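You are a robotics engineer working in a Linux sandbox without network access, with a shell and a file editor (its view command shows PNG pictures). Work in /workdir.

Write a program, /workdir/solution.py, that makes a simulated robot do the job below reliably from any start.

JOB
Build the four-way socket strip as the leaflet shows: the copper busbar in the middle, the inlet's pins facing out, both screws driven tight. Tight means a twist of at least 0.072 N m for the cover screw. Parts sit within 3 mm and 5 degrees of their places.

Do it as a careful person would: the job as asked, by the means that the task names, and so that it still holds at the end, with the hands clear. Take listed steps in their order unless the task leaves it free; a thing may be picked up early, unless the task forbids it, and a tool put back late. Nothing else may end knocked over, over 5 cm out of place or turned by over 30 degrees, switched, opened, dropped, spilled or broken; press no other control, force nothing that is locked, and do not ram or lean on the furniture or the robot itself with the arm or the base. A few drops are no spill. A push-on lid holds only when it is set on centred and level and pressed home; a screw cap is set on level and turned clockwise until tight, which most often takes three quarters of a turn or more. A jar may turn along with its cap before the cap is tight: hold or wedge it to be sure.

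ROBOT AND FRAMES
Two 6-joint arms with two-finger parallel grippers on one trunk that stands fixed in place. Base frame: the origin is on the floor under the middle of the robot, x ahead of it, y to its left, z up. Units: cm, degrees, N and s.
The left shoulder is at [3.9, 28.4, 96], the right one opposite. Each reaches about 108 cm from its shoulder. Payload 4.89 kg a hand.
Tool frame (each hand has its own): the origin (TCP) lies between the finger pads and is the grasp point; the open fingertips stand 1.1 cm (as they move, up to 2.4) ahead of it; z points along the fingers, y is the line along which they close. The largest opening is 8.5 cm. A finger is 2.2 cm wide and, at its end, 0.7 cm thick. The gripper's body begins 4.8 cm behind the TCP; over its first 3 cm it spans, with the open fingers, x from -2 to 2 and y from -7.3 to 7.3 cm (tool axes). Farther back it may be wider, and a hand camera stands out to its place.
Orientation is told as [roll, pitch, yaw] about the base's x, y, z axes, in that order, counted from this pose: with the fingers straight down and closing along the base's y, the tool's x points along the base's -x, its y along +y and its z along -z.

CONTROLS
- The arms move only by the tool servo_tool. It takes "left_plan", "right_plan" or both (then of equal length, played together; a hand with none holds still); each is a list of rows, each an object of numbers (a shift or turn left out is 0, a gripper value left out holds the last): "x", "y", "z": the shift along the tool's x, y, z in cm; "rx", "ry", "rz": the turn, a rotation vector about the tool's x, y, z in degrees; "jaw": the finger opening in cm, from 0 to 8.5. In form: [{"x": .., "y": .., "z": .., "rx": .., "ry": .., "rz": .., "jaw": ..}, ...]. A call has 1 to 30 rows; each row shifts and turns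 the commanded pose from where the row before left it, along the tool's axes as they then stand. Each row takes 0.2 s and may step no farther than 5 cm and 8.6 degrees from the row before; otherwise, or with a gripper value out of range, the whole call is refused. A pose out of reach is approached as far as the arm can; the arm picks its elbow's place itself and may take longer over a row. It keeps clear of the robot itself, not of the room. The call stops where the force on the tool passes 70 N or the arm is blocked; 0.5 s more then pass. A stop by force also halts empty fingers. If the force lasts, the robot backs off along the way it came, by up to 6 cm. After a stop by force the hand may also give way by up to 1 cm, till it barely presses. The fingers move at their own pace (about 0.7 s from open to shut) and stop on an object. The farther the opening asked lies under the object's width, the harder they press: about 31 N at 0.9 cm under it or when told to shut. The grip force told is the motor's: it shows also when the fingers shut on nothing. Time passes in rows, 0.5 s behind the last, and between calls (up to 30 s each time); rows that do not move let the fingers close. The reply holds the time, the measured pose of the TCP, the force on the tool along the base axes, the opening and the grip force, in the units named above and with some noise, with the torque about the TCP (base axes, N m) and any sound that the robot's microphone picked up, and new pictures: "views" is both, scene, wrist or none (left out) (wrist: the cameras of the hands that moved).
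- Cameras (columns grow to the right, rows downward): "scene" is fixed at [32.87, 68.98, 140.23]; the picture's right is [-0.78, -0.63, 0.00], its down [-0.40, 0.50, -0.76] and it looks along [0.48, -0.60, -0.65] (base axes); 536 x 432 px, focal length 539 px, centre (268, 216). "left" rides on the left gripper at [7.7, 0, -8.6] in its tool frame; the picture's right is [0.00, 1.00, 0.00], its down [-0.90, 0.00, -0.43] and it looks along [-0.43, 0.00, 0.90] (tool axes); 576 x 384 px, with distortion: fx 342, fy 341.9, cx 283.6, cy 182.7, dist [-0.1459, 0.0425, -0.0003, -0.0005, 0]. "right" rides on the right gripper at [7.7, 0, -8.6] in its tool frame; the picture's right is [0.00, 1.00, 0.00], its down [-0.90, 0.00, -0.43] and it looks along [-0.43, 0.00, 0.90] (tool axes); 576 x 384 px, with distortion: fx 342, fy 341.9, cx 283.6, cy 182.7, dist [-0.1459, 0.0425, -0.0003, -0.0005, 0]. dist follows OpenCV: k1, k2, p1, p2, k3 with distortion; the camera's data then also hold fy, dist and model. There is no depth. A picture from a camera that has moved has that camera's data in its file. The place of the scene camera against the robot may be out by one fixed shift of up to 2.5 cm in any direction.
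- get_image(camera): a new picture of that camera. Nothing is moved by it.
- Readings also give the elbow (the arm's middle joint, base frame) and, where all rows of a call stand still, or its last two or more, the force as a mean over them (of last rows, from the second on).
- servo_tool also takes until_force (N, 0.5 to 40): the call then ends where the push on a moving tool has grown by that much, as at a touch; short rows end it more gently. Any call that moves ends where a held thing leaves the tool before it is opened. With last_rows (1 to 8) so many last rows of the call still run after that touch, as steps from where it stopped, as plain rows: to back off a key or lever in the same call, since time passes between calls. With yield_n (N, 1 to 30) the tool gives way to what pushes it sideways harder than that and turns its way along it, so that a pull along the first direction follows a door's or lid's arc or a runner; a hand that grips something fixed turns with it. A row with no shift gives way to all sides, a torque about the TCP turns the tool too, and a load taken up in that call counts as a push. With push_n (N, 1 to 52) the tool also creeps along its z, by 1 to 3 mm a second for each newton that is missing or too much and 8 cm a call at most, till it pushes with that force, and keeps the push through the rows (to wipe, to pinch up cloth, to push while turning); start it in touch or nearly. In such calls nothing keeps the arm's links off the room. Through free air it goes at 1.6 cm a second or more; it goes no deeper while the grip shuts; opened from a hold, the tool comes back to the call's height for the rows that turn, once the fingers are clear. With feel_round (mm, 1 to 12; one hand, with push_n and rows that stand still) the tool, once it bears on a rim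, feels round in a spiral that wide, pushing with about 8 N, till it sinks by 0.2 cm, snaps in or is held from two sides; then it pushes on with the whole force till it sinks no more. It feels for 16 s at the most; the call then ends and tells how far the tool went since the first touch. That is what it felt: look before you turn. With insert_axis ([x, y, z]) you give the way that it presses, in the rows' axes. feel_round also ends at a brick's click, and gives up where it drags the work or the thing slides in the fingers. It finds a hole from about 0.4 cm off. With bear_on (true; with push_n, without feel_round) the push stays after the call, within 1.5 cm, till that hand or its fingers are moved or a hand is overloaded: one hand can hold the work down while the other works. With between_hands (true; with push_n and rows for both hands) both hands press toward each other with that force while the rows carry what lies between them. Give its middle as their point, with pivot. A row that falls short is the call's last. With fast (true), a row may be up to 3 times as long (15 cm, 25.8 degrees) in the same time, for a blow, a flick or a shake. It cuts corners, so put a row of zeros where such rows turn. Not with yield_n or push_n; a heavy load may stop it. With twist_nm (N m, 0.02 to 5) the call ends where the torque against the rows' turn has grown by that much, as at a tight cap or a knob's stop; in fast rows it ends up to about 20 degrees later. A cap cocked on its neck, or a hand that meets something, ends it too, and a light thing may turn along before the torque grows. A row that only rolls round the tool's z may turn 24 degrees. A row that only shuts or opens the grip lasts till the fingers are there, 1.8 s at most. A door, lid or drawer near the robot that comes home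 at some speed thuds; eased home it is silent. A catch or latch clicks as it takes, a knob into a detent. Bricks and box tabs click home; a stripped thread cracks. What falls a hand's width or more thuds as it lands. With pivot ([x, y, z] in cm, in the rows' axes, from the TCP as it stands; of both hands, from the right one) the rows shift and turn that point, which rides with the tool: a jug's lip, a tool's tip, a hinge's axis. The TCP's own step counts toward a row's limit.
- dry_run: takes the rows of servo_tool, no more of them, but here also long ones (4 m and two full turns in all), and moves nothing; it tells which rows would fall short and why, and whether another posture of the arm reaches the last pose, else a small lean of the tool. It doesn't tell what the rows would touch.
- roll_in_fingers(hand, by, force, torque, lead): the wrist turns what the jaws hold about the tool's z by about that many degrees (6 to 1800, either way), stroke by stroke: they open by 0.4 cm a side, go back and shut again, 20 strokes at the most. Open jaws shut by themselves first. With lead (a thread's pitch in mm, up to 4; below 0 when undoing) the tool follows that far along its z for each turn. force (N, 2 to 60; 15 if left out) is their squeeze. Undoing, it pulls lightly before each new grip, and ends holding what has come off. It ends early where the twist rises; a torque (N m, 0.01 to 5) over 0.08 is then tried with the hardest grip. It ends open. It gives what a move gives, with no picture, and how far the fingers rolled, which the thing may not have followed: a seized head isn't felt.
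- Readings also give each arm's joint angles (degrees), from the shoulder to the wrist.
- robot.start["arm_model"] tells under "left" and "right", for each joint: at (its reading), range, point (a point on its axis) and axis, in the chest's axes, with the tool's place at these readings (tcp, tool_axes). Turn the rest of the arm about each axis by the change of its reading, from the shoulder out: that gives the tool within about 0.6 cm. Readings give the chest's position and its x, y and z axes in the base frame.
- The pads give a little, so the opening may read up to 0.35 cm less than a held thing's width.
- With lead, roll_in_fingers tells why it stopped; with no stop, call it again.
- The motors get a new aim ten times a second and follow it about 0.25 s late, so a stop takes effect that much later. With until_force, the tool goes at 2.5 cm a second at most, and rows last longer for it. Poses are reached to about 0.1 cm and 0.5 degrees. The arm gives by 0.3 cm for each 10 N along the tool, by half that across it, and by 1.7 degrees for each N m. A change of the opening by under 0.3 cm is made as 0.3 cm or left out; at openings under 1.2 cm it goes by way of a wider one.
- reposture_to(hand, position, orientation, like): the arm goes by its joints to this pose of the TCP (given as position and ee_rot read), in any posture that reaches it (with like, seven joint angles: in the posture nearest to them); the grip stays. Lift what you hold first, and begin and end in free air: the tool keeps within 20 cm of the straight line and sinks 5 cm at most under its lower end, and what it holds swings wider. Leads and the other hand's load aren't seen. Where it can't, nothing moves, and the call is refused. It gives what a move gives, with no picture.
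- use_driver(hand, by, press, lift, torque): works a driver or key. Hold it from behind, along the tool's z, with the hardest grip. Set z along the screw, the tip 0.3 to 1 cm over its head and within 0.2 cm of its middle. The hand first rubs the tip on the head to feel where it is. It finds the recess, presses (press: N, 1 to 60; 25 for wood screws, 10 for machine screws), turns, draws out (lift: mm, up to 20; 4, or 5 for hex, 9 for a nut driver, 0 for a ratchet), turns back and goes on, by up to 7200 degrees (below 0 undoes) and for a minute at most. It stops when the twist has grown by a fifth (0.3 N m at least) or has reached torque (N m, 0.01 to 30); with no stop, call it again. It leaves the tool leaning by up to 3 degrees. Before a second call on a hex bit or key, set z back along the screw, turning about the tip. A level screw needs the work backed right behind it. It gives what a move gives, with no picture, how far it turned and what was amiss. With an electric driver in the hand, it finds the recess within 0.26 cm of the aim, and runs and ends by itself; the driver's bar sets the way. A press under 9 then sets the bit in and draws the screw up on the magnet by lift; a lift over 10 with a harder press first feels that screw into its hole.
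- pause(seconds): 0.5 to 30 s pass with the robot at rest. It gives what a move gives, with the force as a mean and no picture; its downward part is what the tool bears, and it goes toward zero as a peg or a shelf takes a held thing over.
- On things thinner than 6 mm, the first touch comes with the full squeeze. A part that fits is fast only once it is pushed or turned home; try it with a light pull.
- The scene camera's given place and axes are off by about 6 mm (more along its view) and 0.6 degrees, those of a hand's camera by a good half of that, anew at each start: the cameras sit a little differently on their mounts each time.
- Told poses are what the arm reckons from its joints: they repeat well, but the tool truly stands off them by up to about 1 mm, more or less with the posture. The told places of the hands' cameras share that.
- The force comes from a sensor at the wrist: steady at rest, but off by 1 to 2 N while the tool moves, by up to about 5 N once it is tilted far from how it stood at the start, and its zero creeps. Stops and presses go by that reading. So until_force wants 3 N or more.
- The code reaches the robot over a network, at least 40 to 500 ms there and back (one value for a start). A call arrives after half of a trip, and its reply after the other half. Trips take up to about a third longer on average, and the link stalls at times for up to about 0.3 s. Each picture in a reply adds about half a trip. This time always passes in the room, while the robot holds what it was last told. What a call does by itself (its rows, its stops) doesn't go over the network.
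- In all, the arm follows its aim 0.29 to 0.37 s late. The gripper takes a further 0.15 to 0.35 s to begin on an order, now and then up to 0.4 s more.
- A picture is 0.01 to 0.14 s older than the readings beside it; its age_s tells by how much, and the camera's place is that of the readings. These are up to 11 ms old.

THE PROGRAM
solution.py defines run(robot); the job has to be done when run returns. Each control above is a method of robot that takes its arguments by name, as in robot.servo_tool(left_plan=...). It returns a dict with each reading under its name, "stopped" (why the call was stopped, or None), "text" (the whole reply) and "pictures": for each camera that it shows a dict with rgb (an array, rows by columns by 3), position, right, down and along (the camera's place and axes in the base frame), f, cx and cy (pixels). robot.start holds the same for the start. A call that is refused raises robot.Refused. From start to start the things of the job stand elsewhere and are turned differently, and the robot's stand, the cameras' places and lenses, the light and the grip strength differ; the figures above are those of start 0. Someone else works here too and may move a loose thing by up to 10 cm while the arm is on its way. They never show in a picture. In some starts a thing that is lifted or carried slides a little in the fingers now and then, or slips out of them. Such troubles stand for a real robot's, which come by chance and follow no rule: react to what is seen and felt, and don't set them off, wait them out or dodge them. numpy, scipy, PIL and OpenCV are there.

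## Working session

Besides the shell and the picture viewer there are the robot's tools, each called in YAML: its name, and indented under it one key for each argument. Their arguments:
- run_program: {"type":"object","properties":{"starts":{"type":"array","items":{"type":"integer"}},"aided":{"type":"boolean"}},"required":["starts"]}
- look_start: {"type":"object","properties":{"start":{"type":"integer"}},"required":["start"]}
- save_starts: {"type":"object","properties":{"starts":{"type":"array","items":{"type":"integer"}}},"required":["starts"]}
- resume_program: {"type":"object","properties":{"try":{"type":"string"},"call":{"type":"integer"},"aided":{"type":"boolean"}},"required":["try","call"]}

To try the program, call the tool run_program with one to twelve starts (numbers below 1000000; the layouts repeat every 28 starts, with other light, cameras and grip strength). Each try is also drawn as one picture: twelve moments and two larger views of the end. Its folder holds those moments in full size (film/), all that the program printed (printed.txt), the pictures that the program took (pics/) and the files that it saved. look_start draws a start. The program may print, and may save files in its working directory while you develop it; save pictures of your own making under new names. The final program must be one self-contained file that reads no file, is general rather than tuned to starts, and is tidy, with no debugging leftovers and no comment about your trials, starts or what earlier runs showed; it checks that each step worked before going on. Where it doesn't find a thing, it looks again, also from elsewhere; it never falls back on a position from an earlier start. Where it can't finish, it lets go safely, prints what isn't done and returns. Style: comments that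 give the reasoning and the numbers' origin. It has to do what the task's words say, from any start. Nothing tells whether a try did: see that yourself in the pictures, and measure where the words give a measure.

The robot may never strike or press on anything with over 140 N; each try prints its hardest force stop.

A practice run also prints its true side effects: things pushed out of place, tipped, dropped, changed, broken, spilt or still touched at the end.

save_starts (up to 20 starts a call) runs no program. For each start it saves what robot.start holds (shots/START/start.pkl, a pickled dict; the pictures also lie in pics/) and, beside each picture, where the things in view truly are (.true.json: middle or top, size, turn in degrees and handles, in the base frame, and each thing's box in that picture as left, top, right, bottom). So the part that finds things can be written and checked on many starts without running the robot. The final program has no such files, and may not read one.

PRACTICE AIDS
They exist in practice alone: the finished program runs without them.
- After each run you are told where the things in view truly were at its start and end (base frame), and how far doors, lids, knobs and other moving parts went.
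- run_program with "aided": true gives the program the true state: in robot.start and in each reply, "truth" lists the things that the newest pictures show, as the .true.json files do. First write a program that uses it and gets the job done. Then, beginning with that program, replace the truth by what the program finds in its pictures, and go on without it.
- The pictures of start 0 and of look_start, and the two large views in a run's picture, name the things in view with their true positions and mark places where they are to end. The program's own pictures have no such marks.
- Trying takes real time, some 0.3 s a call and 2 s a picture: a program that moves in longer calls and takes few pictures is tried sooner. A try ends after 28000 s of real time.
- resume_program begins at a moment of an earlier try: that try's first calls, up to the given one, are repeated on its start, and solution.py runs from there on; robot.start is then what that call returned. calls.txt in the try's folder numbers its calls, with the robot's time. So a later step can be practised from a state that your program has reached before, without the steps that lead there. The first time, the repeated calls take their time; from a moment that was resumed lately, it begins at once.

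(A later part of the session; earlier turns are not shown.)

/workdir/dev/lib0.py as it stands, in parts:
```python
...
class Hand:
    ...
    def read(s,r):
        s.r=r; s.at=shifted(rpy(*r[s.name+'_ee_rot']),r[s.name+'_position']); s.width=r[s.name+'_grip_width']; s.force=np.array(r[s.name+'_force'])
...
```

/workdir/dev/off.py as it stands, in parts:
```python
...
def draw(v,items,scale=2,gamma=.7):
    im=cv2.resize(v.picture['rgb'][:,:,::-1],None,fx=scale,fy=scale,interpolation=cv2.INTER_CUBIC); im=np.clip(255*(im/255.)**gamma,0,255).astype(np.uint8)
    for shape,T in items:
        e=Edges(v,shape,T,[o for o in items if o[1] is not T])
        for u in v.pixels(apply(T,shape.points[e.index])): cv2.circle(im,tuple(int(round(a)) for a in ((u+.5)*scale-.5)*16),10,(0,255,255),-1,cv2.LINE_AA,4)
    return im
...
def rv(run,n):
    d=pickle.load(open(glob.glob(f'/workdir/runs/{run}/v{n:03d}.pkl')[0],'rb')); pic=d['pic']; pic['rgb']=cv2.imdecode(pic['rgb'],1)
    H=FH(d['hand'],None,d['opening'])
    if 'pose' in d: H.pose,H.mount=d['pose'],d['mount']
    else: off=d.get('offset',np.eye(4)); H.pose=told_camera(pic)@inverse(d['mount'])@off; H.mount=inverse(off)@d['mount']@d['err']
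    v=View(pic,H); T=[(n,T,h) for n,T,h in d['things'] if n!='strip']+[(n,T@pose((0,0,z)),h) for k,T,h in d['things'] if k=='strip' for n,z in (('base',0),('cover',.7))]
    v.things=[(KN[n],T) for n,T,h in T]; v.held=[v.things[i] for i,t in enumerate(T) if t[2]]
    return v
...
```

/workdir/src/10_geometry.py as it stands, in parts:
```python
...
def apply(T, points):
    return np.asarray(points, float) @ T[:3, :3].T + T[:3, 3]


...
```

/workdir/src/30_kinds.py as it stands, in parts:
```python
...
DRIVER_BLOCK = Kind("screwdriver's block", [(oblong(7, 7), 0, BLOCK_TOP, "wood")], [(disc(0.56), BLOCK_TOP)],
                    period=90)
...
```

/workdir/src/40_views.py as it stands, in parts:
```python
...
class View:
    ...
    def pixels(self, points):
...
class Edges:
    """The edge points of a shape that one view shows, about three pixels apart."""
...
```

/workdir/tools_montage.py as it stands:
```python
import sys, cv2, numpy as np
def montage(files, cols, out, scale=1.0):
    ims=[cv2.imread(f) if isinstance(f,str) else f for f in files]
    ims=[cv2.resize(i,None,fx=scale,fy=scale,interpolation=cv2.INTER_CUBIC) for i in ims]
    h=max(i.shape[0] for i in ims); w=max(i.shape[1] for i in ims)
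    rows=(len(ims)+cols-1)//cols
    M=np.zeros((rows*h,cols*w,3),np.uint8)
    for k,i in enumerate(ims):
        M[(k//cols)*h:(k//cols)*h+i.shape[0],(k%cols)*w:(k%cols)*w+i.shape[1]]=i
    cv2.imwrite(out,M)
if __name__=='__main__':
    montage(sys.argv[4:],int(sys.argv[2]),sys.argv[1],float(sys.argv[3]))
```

```bash
cd /workdir && export OMP_NUM_THREADS=1 OPENBLAS_NUM_THREADS=1 && awk '/ c149 /{f=1} f' runs/038_start34/log.txt | head -24 | awk '{ $1=""; print }' | cut -c1-130; cat > dev/j4.py <<'E'
exec(open('/workdir/dev/off.py').read())
ims=[]
for a in sys.argv[1:]:
    r,n=a.split(':'); v=rv(r,int(n)); k,T=v.held[0]; B=[T for k,T in v.things if k is DRIVER_BLOCK][0]
    u=v.pixels(apply(T,(0,0,1))); sc=5
    im=draw(v,[],sc,.7)
    for K,P in ((k,T),(DRIVER_BLOCK,B)):
        e=Edges(v,K,P)
        for p in v.pixels(apply(P,K.points[e.index])): cv2.circle(im,tuple(int(a) for a in (p+.5)*sc),1,(0,0,255) if K is k else (255,255,0),-1)
    cv2.circle(im,tuple(int(a) for a in (v.pixels(T[:3,3])+.5)*sc),2,(0,255,255),-1)
    ims.append(cv2.getRectSubPix(im,(200,300),(float(u[0]*sc),float(u[1]*sc))))
cv2.imwrite('tmp/a.png',np.hstack(ims))
E
python3 dev/j4.py 038_start34:42 038_start34:43 038_start34:68 038_start50:64 038_start50:65 038_start50:114
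```

```text
 c149 p41 gripped screwdriver 2.59 2.56 [-0.03 -0.00 0.05 | -0.3 -0.2 0.2]
 c152 p42 held screwdriver 0.56 [0.00 -0.00 -0.01 | 0.0 0.0 -0.3]
 c152 p42 confirm screwdriver's block 0.96 [0.00 -0.16 -0.00 | 0.0 -0.0 -0.0] 0.96 0.96
 c155 p43 held screwdriver 0.56 [-0.00 0.00 0.00 | 0.0 0.0 -0.3]
 c155 p43 confirm screwdriver's block 0.89 [-0.03 -0.08 -0.00 | -0.0 -0.0 0.2] 0.89 0.89
 c158 p43 settled [-0.00 -0.00 -0.01 | 0.2 0.1 -0.2]
 c159 p43 touch gap 4.85 [-3.08 0.00 -3.75 | 0.2 -0.6 -0.1] [0.7, -1.4, 1.6]
 c161 p43 peck [1.4, 0.0] [0.32, 0.0, 4.84]
 c163 p43 peck [-1.4, -0.0] [-0.28, 0.01, 4.81]
 c165 p43 peck [0.7, 1.21] [0.2, 0.25, 4.78]
 c167 p43 peck [0.7, -1.21] [0.08, -0.32, 4.76]
 c169 p43 peck [-0.7, -1.21] [-0.07, -0.2, 4.73]
 c171 p43 peck [-0.7, 1.21] [-0.17, 0.22, 4.72]
 c173 p43 peck [2.61, 0.7] [0.53, 0.18, 4.68]
 c175 p43 peck [-2.61, 0.7] [-0.55, 0.14, 4.63]
 c177 p43 peck [-2.61, -0.7] [-0.47, -0.15, 4.59]
 c178 p43 >> the right tool went since the first touch: [-0.18, -0.07, -0.09]
 c179 p43 felt 4.48 [-2.30 -0.29 -3.91 | -0.8 -0.4 -0.1] [1.2, -0.2, 1.8]
 c182 p44 held screwdriver 0.42 [-0.00 0.02 0.01 | -0.1 -0.0 1.4]
 c182 p44 confirm screwdriver's block 0.94 [0.02 0.06 -0.00 | 0.0 -0.0 -0.2] 0.94 0.94
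 c185 p45 held screwdriver 0.40 [-0.00 0.01 0.01 | -0.1 -0.0 0.7]
 c185 p45 confirm screwdriver's block 0.86 [0.03 -0.05 0.00 | -0.0 0.0 0.2] 0.86 0.86
 c190 p45 settled [-0.04 0.01 -0.01 | -0.1 -0.2 0.1]
 c191 p45 touch gap 4.41 [-2.84 0.00 -3.37 | -0.2 -0.2 0.1] [0.6, -0.5, 1.0]
```

View /workdir/tmp/a.png

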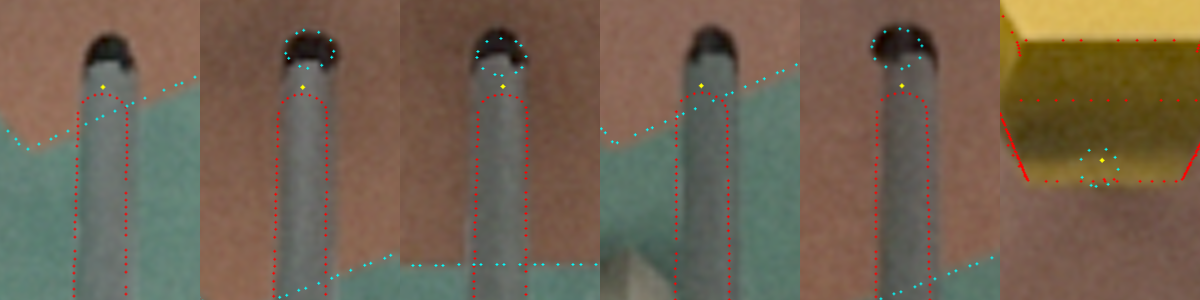

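```bash
cd /workdir && export OMP_NUM_THREADS=1 OPENBLAS_NUM_THREADS=1 && for s in 34 50; do echo "== $s"; grep -E "SETBACK|DROPPED|looked|offered|inspect|Trace|Error" runs/038_start$s/log.txt | awk '{ $1=""; print }' | cut -c1-118 | tail -n +17 | grep -v "does not sit" | tail -32; done
```

```text
== 34
 c508 p122 looked for screwdriver 0.30 ('0.54', '[86.57 -45.90 75.01 | 49.0 79.8 -49.4]') []
 c585 p131 inspect screwdriver 0.02 [0.07 -0.01 0.01 | -0.4 -0.2 1.5] True 0.02 0.03
 c592 p134 looked for screwdriver 0.42 ('0.57', '[85.67 -30.77 80.42 | 49.8 79.4 -50.0]') []
 c679 p145 inspect screwdriver 0.02 [0.02 0.05 0.08 | 0.3 -0.0 0.1] True 0.02 0.02
 c686 p148 looked for screwdriver 0.42 True ['screwdriver']
 c710 p159 looked for screwdriver 0.30 ('0.52', '[81.55 -32.57 74.99 | 56.7 76.1 -57.6]') []
 c718 p160 SETBACK stopped in row 4 (right hand): the held thing left the tool; the commanded pose is now the measured
 c726 p163 looked for screwdriver 0.42 True ['screwdriver']
 c750 p174 looked for screwdriver 0.30 ('0.43', '[85.11 -31.51 74.92 | 70.4 68.1 -72.0]') []
 c854 p186 inspect screwdriver 0.04 [-0.06 0.02 -0.05 | 0.3 0.2 2.8] True 0.04 0.08
 c861 p189 looked for screwdriver 0.42 True ['screwdriver']
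 c915 p213 SETBACK the screwdriver is nowhere to be seen
 c921 p216 looked for screwdriver 0.42 ('0.55', '[84.99 -32.28 80.40 | 54.7 77.2 -55.8]') []
 c948 p222 inspect screwdriver 0.47 [-0.05 -0.08 0.04 | -0.5 0.7 0.9] True 0.47 0.47
 c957 p223 DROPPED driver
 c957 p223 SETBACK dropped on purpose
 c965 p226 looked for screwdriver 0.42 True ['screwdriver']
 c1007 p245 looked for screwdriver 0.30 ('0.54', '[81.45 -40.35 80.50 | 6.2 90.2 -6.2]') []
 c1083 p253 SETBACK stopped in row 7 (right hand): the held thing left the tool; the commanded pose is now the measure
 c1091 p256 looked for screwdriver 0.42 True ['screwdriver']
 c1115 p267 looked for screwdriver 0.30 True ['screwdriver']
 c1139 p278 looked for screwdriver 0.30 ('0.55', '[83.06 -36.34 80.45 | 23.1 87.9 -22.3]') []
 c1237 p289 inspect screwdriver 0.02 [-0.08 -0.02 0.04 | 0.1 0.3 1.1] True 0.02 0.05
 c1244 p292 looked for screwdriver 0.42 True ['screwdriver']
 c1268 p303 looked for screwdriver 0.30 ('0.58', '[86.72 -30.95 80.41 | 61.5 73.7 -62.1]') []
 c1296 p309 inspect screwdriver 0.43 [-0.02 -0.03 0.02 | -0.1 0.1 -0.4] True 0.43 0.43
 c1300 p310 SETBACK the fingers met something on the way to the cover
 c1307 p313 looked for cover 0.42 ('0.98', '[97.85 2.53 74.00 | 0.0 0.0 -92.4]') []
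 c1331 p315 DROPPED cover
 c1331 p315 SETBACK dropped on purpose
 c1339 p318 looked for cover 0.42 ('0.98', '[76.82 38.15 74.00 | 0.0 0.0 -58.8]') []
 c1364 p323 inspect cover 0.79 [0.00 0.00 -0.03 | 0.3 0.1 -0.0] True 0.79 0.79
== 50
 c395 p100 looked for screwdriver 0.42 True ['screwdriver']
 c419 p111 looked for screwdriver 0.30 ('0.50', '[84.54 -58.60 80.36 | -51.8 78.1 52.2]') []
 c443 p117 inspect screwdriver 0.58 [0.02 0.12 0.08 | 0.4 -0.6 -0.5] True 0.58 0.58
 c452 p118 DROPPED driver
 c452 p118 SETBACK dropped on purpose
 c460 p121 looked for screwdriver 0.42 ('0.43', '[85.44 -54.25 74.23 | 40.8 77.0 -45.1]') []
 c533 p130 inspect screwdriver 0.08 [-0.32 0.12 -0.01 | 0.6 1.4 1.5] True 0.08 0.06
 c540 p133 looked for screwdriver 0.42 True ['screwdriver']
 c564 p144 looked for screwdriver 0.30 True ['screwdriver']
 c588 p155 looked for screwdriver 0.30 True ['screwdriver']
 c612 p166 looked for screwdriver 0.30 ('0.31', '[84.96 -40.13 80.46 | 53.4 78.0 -53.2]') []
 c705 p178 inspect screwdriver 0.06 [-0.11 0.19 0.00 | 0.6 0.2 4.0] True 0.06 0.06
 c712 p181 looked for screwdriver 0.42 True ['screwdriver']
 c772 p208 looked for screwdriver 0.30 True ['screwdriver']
 c772 p208 SETBACK the screwdriver is nowhere to be seen
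 c779 p211 looked for screwdriver 0.42 True ['screwdriver']
 c803 p222 looked for screwdriver 0.30 ('0.58', '[84.96 -39.33 80.45 | 55.7 77.0 -57.1]') []
 c889 p233 inspect screwdriver 0.06 [-0.31 -0.03 -0.03 | -0.4 1.2 2.3] True 0.06 0.05
 c896 p236 looked for screwdriver 0.42 True ['screwdriver']
 c920 p247 looked for screwdriver 0.30 ('0.56', '[84.24 -38.60 80.43 | 52.9 78.0 -53.4]') []
 c1010 p258 inspect screwdriver 0.06 [0.02 -0.11 0.03 | -0.7 -0.2 -1.9] True 0.06 0.09
 c1017 p261 looked for screwdriver 0.42 True ['screwdriver']
 c1071 p285 SETBACK the screwdriver is nowhere to be seen
 c1077 p288 looked for screwdriver 0.42 True ['screwdriver']
 c1131 p312 SETBACK the screwdriver is nowhere to be seen
```

```bash
cd /workdir && ls && wc -l src/*.py
```

```text
__pycache__
dev
pics
runs
shots
solution.py
src
start0
survey
tmp
tools_montage.py
   100 src/10_geometry.py
   143 src/20_shapes.py
   121 src/30_kinds.py
   367 src/40_views.py
   170 src/50_hands.py
   257 src/60_bench.py
   111 src/70_grasps.py
   316 src/80_worker.py
   366 src/90_job.py
  1951 total
```

```bash
cd /workdir && cat src/10_geometry.py src/20_shapes.py src/30_kinds.py
```

```text
import contextlib
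import functools
import itertools
import math
from typing import NamedTuple

import cv2
import numpy as np
from scipy import ndimage
from scipy.spatial import ConvexHull, KDTree
from scipy.spatial.transform import Rotation

# ---------------------------------------------------------------------------------------------
# Poses: 4 x 4 matrices, lengths in cm, angles in degrees
# ---------------------------------------------------------------------------------------------

AXES = X, Y, UP = np.eye(3)
FINGERS_DOWN = np.diag([-1.0, 1.0, -1.0, 1.0])  # the tool's axes at roll = pitch = yaw = 0


def pose(shift=(0, 0, 0), turn=(0, 0, 0)):
    """The pose with this origin and this rotation vector."""
    T = np.eye(4)
    T[:3, :3] = cv2.Rodrigues(np.radians(np.array(turn, float)))[0]
    T[:3, 3] = shift
    return T


def flat(x, y, z, yaw=0.0):
    return pose((x, y, z), (0, 0, yaw))


def framed(x, y, z, origin):
    """The pose with these axes, made exactly square."""
    T = pose(origin)
    left, _, right = np.linalg.svd(np.c_[x, y, z])
    T[:3, :3] = left @ right
    return T


def inverse(T):
    undone = np.eye(4)
    undone[:3, :3] = T[:3, :3].T
    undone[:3, 3] = -T[:3, :3].T @ T[:3, 3]
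    return undone


def apply(T, points):
    return np.asarray(points, float) @ T[:3, :3].T + T[:3, 3]


def shifted(T, by):
    """T moved along the axes of the frame that it is given in."""
    return pose(by) @ T


def raised(T, by):
    return shifted(T, by * UP)


def turned(T, turn, about):
    """T turned by a rotation vector about a point, both in the frame that it is given in."""
    return pose(about, turn) @ pose(-np.asarray(about)) @ T


def on_the_way(start, goal, count):
    """That many poses on the straight way after `start`, up to `goal`."""
    turn, shift = rotvec(inverse(start) @ goal), goal[:3, 3] - start[:3, 3]
    return [shifted(start @ pose(turn=turn * k / count), shift * k / count) for k in range(1, count + 1)]


def rotvec(T):
    return Rotation.from_matrix(T[:3, :3]).as_rotvec(degrees=True)


def yaw_of(T):
    return math.degrees(math.atan2(T[1, 0], T[0, 0]))


def wrap(angle, period=360.0):
    return (angle + period / 2) % period - period / 2


def length(v):
    return np.linalg.norm(v, axis=-1)


def unit(v):
    v = np.asarray(v, float)
    return v / np.maximum(length(v), 1e-9)[..., None]


def angle_between(a, b):
    return math.degrees(math.acos(np.clip(unit(a) @ unit(b), -1, 1)))


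def turn_between(a, b):
    """The shortest rotation vector that takes direction a to direction b."""
    axis = np.cross(a, b)
    return angle_between(a, b) * (unit(axis) if length(axis) > 1e-6 else X)


# ---------------------------------------------------------------------------------------------
# Colours
# ---------------------------------------------------------------------------------------------

# A colour is told relative to the bench's green mat around it, which cancels the light and the
# camera's cast: (log red/green, log blue/green, log brightness). Each paint is a line through
# this space, measured from faces in shadow to faces in glare, and a tolerance of its hue.
PAINTS = {
    "mat": (0.07, [(0, 0, -0.7), (0, 0, 0.1), (0.04, 0.02, 0.3)]),
    "black": (0.09, [(0, 0, -1.0), (-0.05, -0.02, -1.5), (0.07, 0.05, -1.9), (0.1, 0.05, -1.1), (0.35, 0.16, -0.9),
                     (0.35, 0.16, -0.1)]),
    "grey": (0.06, [(0.25, 0.15, -0.7), (0.31, 0.2, -0.2), (0.32, 0.18, 0.6)]),
    "white": (0.07, [(0.22, 0.12, -0.1), (0.33, 0.16, 0.6), (0.33, 0.14, 1.2)]),
    "steel": (0.07, [(0.2, 0.09, -0.5), (0.25, 0.12, 0.2), (0.33, 0.15, 0.8)]),
    "cream": (0.06, [(0.3, -0.05, -0.3), (0.35, -0.03, 0.2), (0.44, 0.01, 0.65), (0.41, 0.03, 1.0)]),
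    "brass": (0.11, [(0.85, -1.15, -1.1), (0.75, -0.75, -0.7), (0.35, -0.65, -0.6), (0.55, -0.45, 0.2),
                     (0.4, -0.27, 0.8)]),
    "copper": (0.10, [(1.2, -0.6, -1.1), (0.68, -0.43, -0.9), (0.95, -0.3, -0.1), (0.72, -0.15, 0.3),
                      (0.6, -0.12, 0.7)]),
    "wood": (0.10, [(0.6, -0.5, -1.5), (0.95, -0.3, -0.7), (0.75, -0.14, -0.2), (0.62, -0.04, 0.05),
                    (0.6, -0.12, -0.5), (0.65, -0.2, -1.0)]),
    "red": (0.15, [(1.9, 0, -1.4), (1.4, -0.04, -0.8), (1.8, 0.05, -0.2), (1.3, 0.11, 0.25), (1.0, 0.1, 0.45)]),
    "orange": (0.12, [(1.0, -1.4, -0.6), (0.91, -1.15, 0.15), (0.85, -0.7, 0.45), (0.75, -0.42, 0.65)]),
    "yellow": (0.15, [(0.62, -2.0, -0.9), (0.62, -1.7, -0.1), (0.55, -0.7, 0.55)]),
    "blue": (0.14, [(-0.45, 0.62, -1.1), (-0.45, 0.65, -0.5), (-0.2, 0.62, 0.15), (0, 0.52, 0.5)]),
    "green": (0.12, [(-0.95, -0.53, -1.1), (-0.85, -0.52, -0.55), (-0.5, -0.38, -0.05), (-0.3, -0.25, 0.2)]),
}
PAINT_NUMBER = {name: number for number, name in enumerate(PAINTS)}
COLOUR_LOW, COLOUR_STEP, COLOUR_CELLS = np.array([-1.3, -2.2, -2.0]), np.array([0.04, 0.04, 0.1]), (88, 80, 34)


def paint_table():
    """How well each cell of the colour space goes with each paint, from 0 to 1."""
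    cells = COLOUR_LOW + COLOUR_STEP * np.indices(COLOUR_CELLS).reshape(3, -1).T
    table = []
    for hue_tolerance, line in PAINTS.values():
        scale = 1 / np.array([hue_tolerance, hue_tolerance, 0.15])
        nearest = np.inf
        for a, b in zip(line * scale, line[1:] * scale):
            along = np.clip((cells * scale - a) @ (b - a) / length(b - a) ** 2, 0, 1)
            nearest = np.minimum(nearest, length(cells * scale - a - along[:, None] * (b - a)))
        table.append(1 / (1 + (nearest / 1.6) ** 4))
    return np.array(table, np.float32)


PAINT_TABLE = paint_table()


# ---------------------------------------------------------------------------------------------
# Shapes, built of upright prisms
# ---------------------------------------------------------------------------------------------


def oblong(sx, sy, x=0.0, y=0.0):
    return np.array([[-sx, -sy], [sx, -sy], [sx, sy], [-sx, sy]]) / 2 + (x, y)


def disc(diameter, x=0.0, y=0.0, corners=20):
    angle = (np.arange(corners) + 0.5) * 2 * np.pi / corners
    return diameter / 2 * np.c_[np.cos(angle), np.sin(angle)] + (x, y)


def sides(outline):
    """Start, end and outward normal of each side of an anticlockwise outline."""
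    ends = np.roll(outline, -1, axis=0)
    along = unit(ends - outline)
    return list(zip(outline, ends, np.c_[along[:, 1], -along[:, 0], np.zeros(len(along))]))


class Solid:
    """A body of prisms, each (outline, height of foot, height of top, ...)."""

    def __init__(self, prisms):
        self.planes, self.corners = [], []
        for outline, foot, top, *_ in prisms:
            normals = np.array([normal for _, _, normal in sides(outline)])
            self.planes.append((np.vstack([normals, UP, -UP]),
                                np.r_[(normals[:, :2] * outline).sum(1), top, -foot]))
            self.corners.append(np.array([[*corner, z] for z in (foot, top) for corner in outline]))
        self.hull = np.vstack(self.corners)
        self.middle = (self.hull.min(0) + self.hull.max(0)) / 2
        self.radius = length(self.hull - self.middle).max()

    def contains(self, points):
        return np.any([(points @ normals.T < offsets).all(1) for normals, offsets in self.planes], axis=0)

    def hides(self, points, eye):
        """Which lines of sight from `points` to `eye` pass through the body."""
        hidden = np.zeros(len(points), bool)
        sight = unit(eye - points)
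        near = np.flatnonzero(length(np.cross(self.middle - points, sight)) < self.radius)
        for normals, offsets in self.planes if len(near) else ():
            gap = offsets - 0.02 - points[near] @ normals.T
            rate = (eye - points[near]) @ normals.T + 1e-12
            enter = np.where(rate < 0, gap / rate, 0).max(1)
            leave = np.where(rate > 0, gap / rate, 1).min(1)
            hidden[near] |= np.maximum(enter, 0) < np.minimum(leave, 1)
        return hidden


class Shape(Solid):
    """A painted body with points along its edges. A hole is (outline, height of its rim)."""

    SPACING = 0.1
    ROUNDING = 0.07  # radius of the moulded edges

    def __init__(self, prisms, holes=()):
        super().__init__(prisms)
        self.prisms, self.holes, edges = prisms, holes, []
        for outline, foot, top, paint in prisms:
            walls = sides(outline)
            for k, (a, b, out) in enumerate(walls):
                edges += self._edge([*a, top], [*b, top], out, UP, paint)
                edges += self._edge([*a, foot], [*b, foot], out, -UP, paint)
                edges += self._edge([*a, foot], [*a, top], out, walls[k - 1][2], paint, smooth=len(walls) > 8)
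        for outline, rim in holes:
            for a, b, out in sides(outline):
                edges += self._edge([*a, rim], [*b, rim], UP, UP, prisms[0][3], brighter=out)
        edges = np.array(edges)
        points, _, face1, face2, brighter = np.split(edges[:, :15], 5, axis=1)
        # Where two prisms join, an edge of one is no edge of the whole; nor is the rim of a filled hole.
        edges = edges[~self.contains(points + 0.02 * face1 - 0.01 * face2 - 0.1 * brighter)
                      & ~self.contains(points + 0.02 * face2 - 0.01 * face1)]
        self.points, self.tangents, self.face1, self.face2, self.brighter = np.split(edges[:, :15], 5, axis=1)
        self.smooth, self.paint = edges[:, 15] > 0, edges[:, 16].astype(int)
        self.rank = np.arange(len(edges)) * 0.618034 % 1  # thins the points out evenly from afar

    def _edge(self, a, b, face1, face2, paint, smooth=False, brighter=(0, 0, 0)):
        a, b = np.array(a, float), np.array(b, float)
        count = max(1, round(length(b - a) / self.SPACING))
        rest = np.r_[unit(b - a), face1, face2, brighter, smooth, PAINT_NUMBER[paint]]
        return [np.r_[a + (k + 0.5) / count * (b - a), rest] for k in range(count)]

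    def facing(self, eye, share):
        """That share of the edge points which face `eye`, and which of them lie on an outline."""
        sight = eye - self.points
        front1, front2 = (sight * self.face1).sum(1) > 0, (sight * self.face2).sum(1) > 0
        outline = front1 != front2
        index = np.flatnonzero(np.where(self.smooth, outline, front1 | front2) & (self.rank < share))
        index = index[~self.hides(self.points[index], eye)]
        return index, outline[index]


# ---------------------------------------------------------------------------------------------
# The things of the job. Sizes were measured in close-up pictures; the origin is the middle of
# the foot, and x runs along the strip, away from the inlet.
# ---------------------------------------------------------------------------------------------


def handle(size, x, z, turn=(0, 0, 0)):
    """A box by which a thing may be gripped: its pose, in which y is the closing line, and size."""
    return pose((x, 0, z), turn), np.array(size, float)


def mark(x, y, z, left, right):
    """A spot that differs in colour from the places at these two y beside it."""
    return [(x, y, z), (x, left, z), (x, right, z)]


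class Kind(Shape):
    """A sort of thing.

    period:  the turn about its z after which it is the same again
    lies_on: the sides on which it can lie, the usual one first
    handles: where it may be gripped, best first; by default its first prism, either way
    marks:   small features that tell which way round it is, where its outline hardly does
    """

    def __init__(self, name, prisms, holes=(), period=180, lies_on=(-UP,), handles=None, marks=()):
        super().__init__(prisms, holes)
        self.name, self.period, self.marks = name, period, np.array(marks)
        self.paints = sorted({PAINT_NUMBER[paint] for _, _, top, paint in prisms if top >= prisms[0][2]})
        sx, sy, sz = np.ptp(self.corners[0], axis=0)
        self.handles = handles or [handle((sx, sy, sz), 0, sz / 2), handle((sy, sx, sz), 0, sz / 2, 90 * UP)]
        self.rests = [self._resting_on(side) for side in lies_on]

    def alike(self, T):
        """All poses in which it looks as it does at T."""
        return [T @ flat(0, 0, 0, yaw) for yaw in range(0, 360, self.period)]

    def _resting_on(self, side):
        """Its pose over the origin when it lies on the stable face nearest to that side."""
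        faces = ConvexHull(self.hull).equations
        depth = faces[:, :3] @ self.middle + faces[:, 3]
        under = self.middle - depth[:, None] * faces[:, :3]
        stable = faces[(under @ faces[:, :3].T + faces[:, 3] < 0.02).all(1), :3]
        T = pose(turn=turn_between(stable[np.argmax(stable @ side)], -UP))
        return shifted(T, -np.r_[apply(T, self.middle)[:2], apply(T, self.hull)[:, 2].min()])


@functools.cache
def assembled(kind, parts):
    """That kind with parts standing in it, each (kind, x, y, z, yaw), as one shape."""
    prisms, holes = list(kind.prisms), list(kind.holes)
    for part, x, y, z, yaw in parts:
        turn = flat(0, 0, 0, yaw)[:2, :2].T
        prisms += [(outline @ turn + (x, y), foot + z, top + z, paint) for outline, foot, top, paint in part.prisms]
        holes += [(outline @ turn + (x, y), rim + z) for outline, rim in part.holes]
    prisms.sort(key=lambda prism: -np.ptp(prism[0], axis=0).prod() * (prism[2] - prism[1]))
    return Kind(kind.name, prisms, holes, kind.period) if parts else kind


SOCKETS = (-1.8, 2.6, 7.0, 11.4)
SCREW_HOLES = (-6.2, 14.8)
RACK_GROOVES = (-3.6, 0, 3.6)
PLATE_TOP, POCKET_FLOOR, RECESS_FLOOR = 1.0, 0.4, 2.0
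COVER_SEAT, STRIP_TOP = 0.7, 3.7
BLOCK_FLOOR, BLOCK_TOP = 0.4, 5.2
SCREW_SHAFT, SCREW_HEAD, SCREW_LENGTH = 2.0, 2.16, 2.32  # from its tip: under, in and on its head
FOOT_OR_SIDE = (-UP, X, Y)
CONTACTS = (-6.6, -2.2, 2.2, 6.6)  # along a busbar

BASE = Kind(
    "base", [(oblong(32, 5.4), 0, PLATE_TOP, "grey")] + [(disc(1.2, x), PLATE_TOP, 3.4, "grey") for x in SCREW_HOLES],
    [(outline, PLATE_TOP) for outline in
     [oblong(1.66, 2.86, -15), oblong(1.46, 1.26, -12.2, 1.3), oblong(1.46, 1.66, -12.2, -1.3),
      oblong(2.26, 3.06, -9.2), disc(1.26, -6.2, -1.7)]
     + [oblong(14.26, 0.66, 4.8, y) for y in (-1.4, 0, 1.4)]
     + [oblong(3.06, 0.36, x, y) for x in SOCKETS for y in (-2.2, 2.2)]]
    + [(disc(0.44, x), 3.4) for x in SCREW_HOLES],
    period=360, handles=[handle((3, 5.4, 1), x, 0.5) for x in (0, -3, 3, -6, 6)])
COPPER, BRASS = [Kind(  # its marks are the dark slots in the tops of its contacts
    f"{metal} busbar", [(oblong(14.2, 0.22), 0, 1.6, metal)] + [(oblong(1, 0.6, x), 0, 1.6, metal) for x in CONTACTS],
    lies_on=(-UP, Y), marks=[mark(x, 0, 1.6, -0.2, 0.2) for x in CONTACTS],
    handles=([handle((2.4, 0.22, 1.6), x, 0.8) for x in (0, -4.4, 4.4)]
             + [handle((1.6, 1.6, 0.6), x, 0.8, 90 * X) for x in (-6.3, 6.3)]))
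    for metal in ("copper", "brass")]
INSERT = Kind(
    "insert", [(oblong(4, 4.7), 1.8, 2.3, "black")] + [(oblong(3, 0.3, 0, y), 0, 1.8, "black") for y in (-2.2, 2.2)],
    [(oblong(2.66, 3.06), 2.3)] + [(oblong(0.7, 0.22, 0, y), RECESS_FLOOR) for y in (-1.1, 0, 1.1)],
    lies_on=(*FOOT_OR_SIDE, UP), handles=[handle((3, 4.7, 2.3), 0, 1.15), handle((4.7, 4, 0.5), 0, 2.05, 90 * UP)])
SHUTTER = Kind("shutter", [(oblong(2.6, 3), 0, 0.95, "red")], lies_on=FOOT_OR_SIDE)
SURGE_BLOCK = Kind("surge block", [(oblong(1.4, 1.2), 0, 2.2, "blue")], lies_on=FOOT_OR_SIDE)
CUTOUT = Kind("cutout", [(oblong(1.4, 1.6), 0, 2.6, "cream"), (disc(0.7), 2.6, 3.7, "red")], lies_on=FOOT_OR_SIDE)
LENS = Kind("pilot lens", [(disc(1.2), 0, 2.3, "green"), (disc(0.76), 2.3, 3.35, "green")], period=18, lies_on=(-UP, X),
            handles=[handle((1.2, 1.2, 2.3), 0, 1.15, yaw * UP) for yaw in range(0, 180, 18)])
ROCKER = Kind("rocker", [(oblong(2.2, 3), 0, 3.2, "black"), (oblong(1.65, 2.4), 3.2, 3.45, "black"),
                         (oblong(1.65, 2.4), 3.45, 3.75, "orange")], lies_on=(*FOOT_OR_SIDE, UP))
INLET = Kind(  # its pins are on the -x face; its marks are the three brass tabs on top, which lie toward +x
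    "inlet", [(oblong(1.6, 2.8), 0, 2.4, "black")], period=360, lies_on=(*FOOT_OR_SIDE, -X, -Y, UP),
    marks=[mark(0.35, y, 2.4, y - 0.37, y + 0.37) for y in (-0.75, 0, 0.75)])
COVER = Kind(
    "cover", [(oblong(32.5, 5.9), 0, 3, "white")],
    [(outline, 3) for outline in [oblong(2.3, 3.08, -9.2), disc(0.86, -12.2, -1.3), disc(0.92, -6.2, -1.7)]
     + [disc(0.52, x) for x in SCREW_HOLES] + [oblong(0.77, 0.28, x, y) for x in SOCKETS for y in (-1.1, 0, 1.1)]],
    period=360, lies_on=(-UP, Y, -Y),
    handles=([handle((3, 5.9, 3), x, 1.5) for x in (0, -4, 4, -8, 8)]
             + [handle((3, 3, 5.9), x, 1.5, 90 * X) for x in (-4, 4)]))
SCREW = Kind(  # the origin is its tip; its marks lie across its bright head, which is twice as wide as the shaft
    "screw", [(disc(0.8), SCREW_SHAFT, SCREW_LENGTH, "steel"), (disc(0.4), 0, SCREW_SHAFT, "steel")],
    period=18, lies_on=(X,), handles=[handle((0.8, 0.85, 0.32), 0, SCREW_HEAD, yaw * UP) for yaw in range(0, 180, 18)],
    marks=[mark(x, y, SCREW_HEAD, -0.75, 0.75) for x, y in ((0.3, -0.27), (0.4, 0), (0.3, 0.27))])
DRIVER = Kind(  # the origin is its tip
    "screwdriver", [(disc(2.66, corners=6), 9.15, 14.15, "yellow"), (disc(2.06, corners=6), 14.15, 14.7, "yellow"),
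                    (disc(1.94), 7.25, 8.35, "black"), (disc(0.54), 0.4, 7.25, "steel")],
    period=60, lies_on=(X,),
    handles=[handle((1.3, 2.22, 5.4), 0, 11.8, yaw * UP) for yaw in (30, 90, 150)]
    + [handle((0.6, 2.56, 5.4), 0, 11.8)])
DRIVER_BLOCK = Kind("screwdriver's block", [(oblong(7, 7), 0, BLOCK_TOP, "wood")], [(disc(0.56), BLOCK_TOP)],
                    period=90)
SCREW_BLOCK = Kind("screw block", [(oblong(9, 5), 0, 1.2, "wood")], [(disc(0.45, x), 1.2) for x in (-2.25, 2.25)])
RACK = Kind("busbar rack", [(oblong(16.5, 10), 0, 1, "wood")], [(oblong(14.3, 0.66, 0, y), 1) for y in RACK_GROOVES])
```

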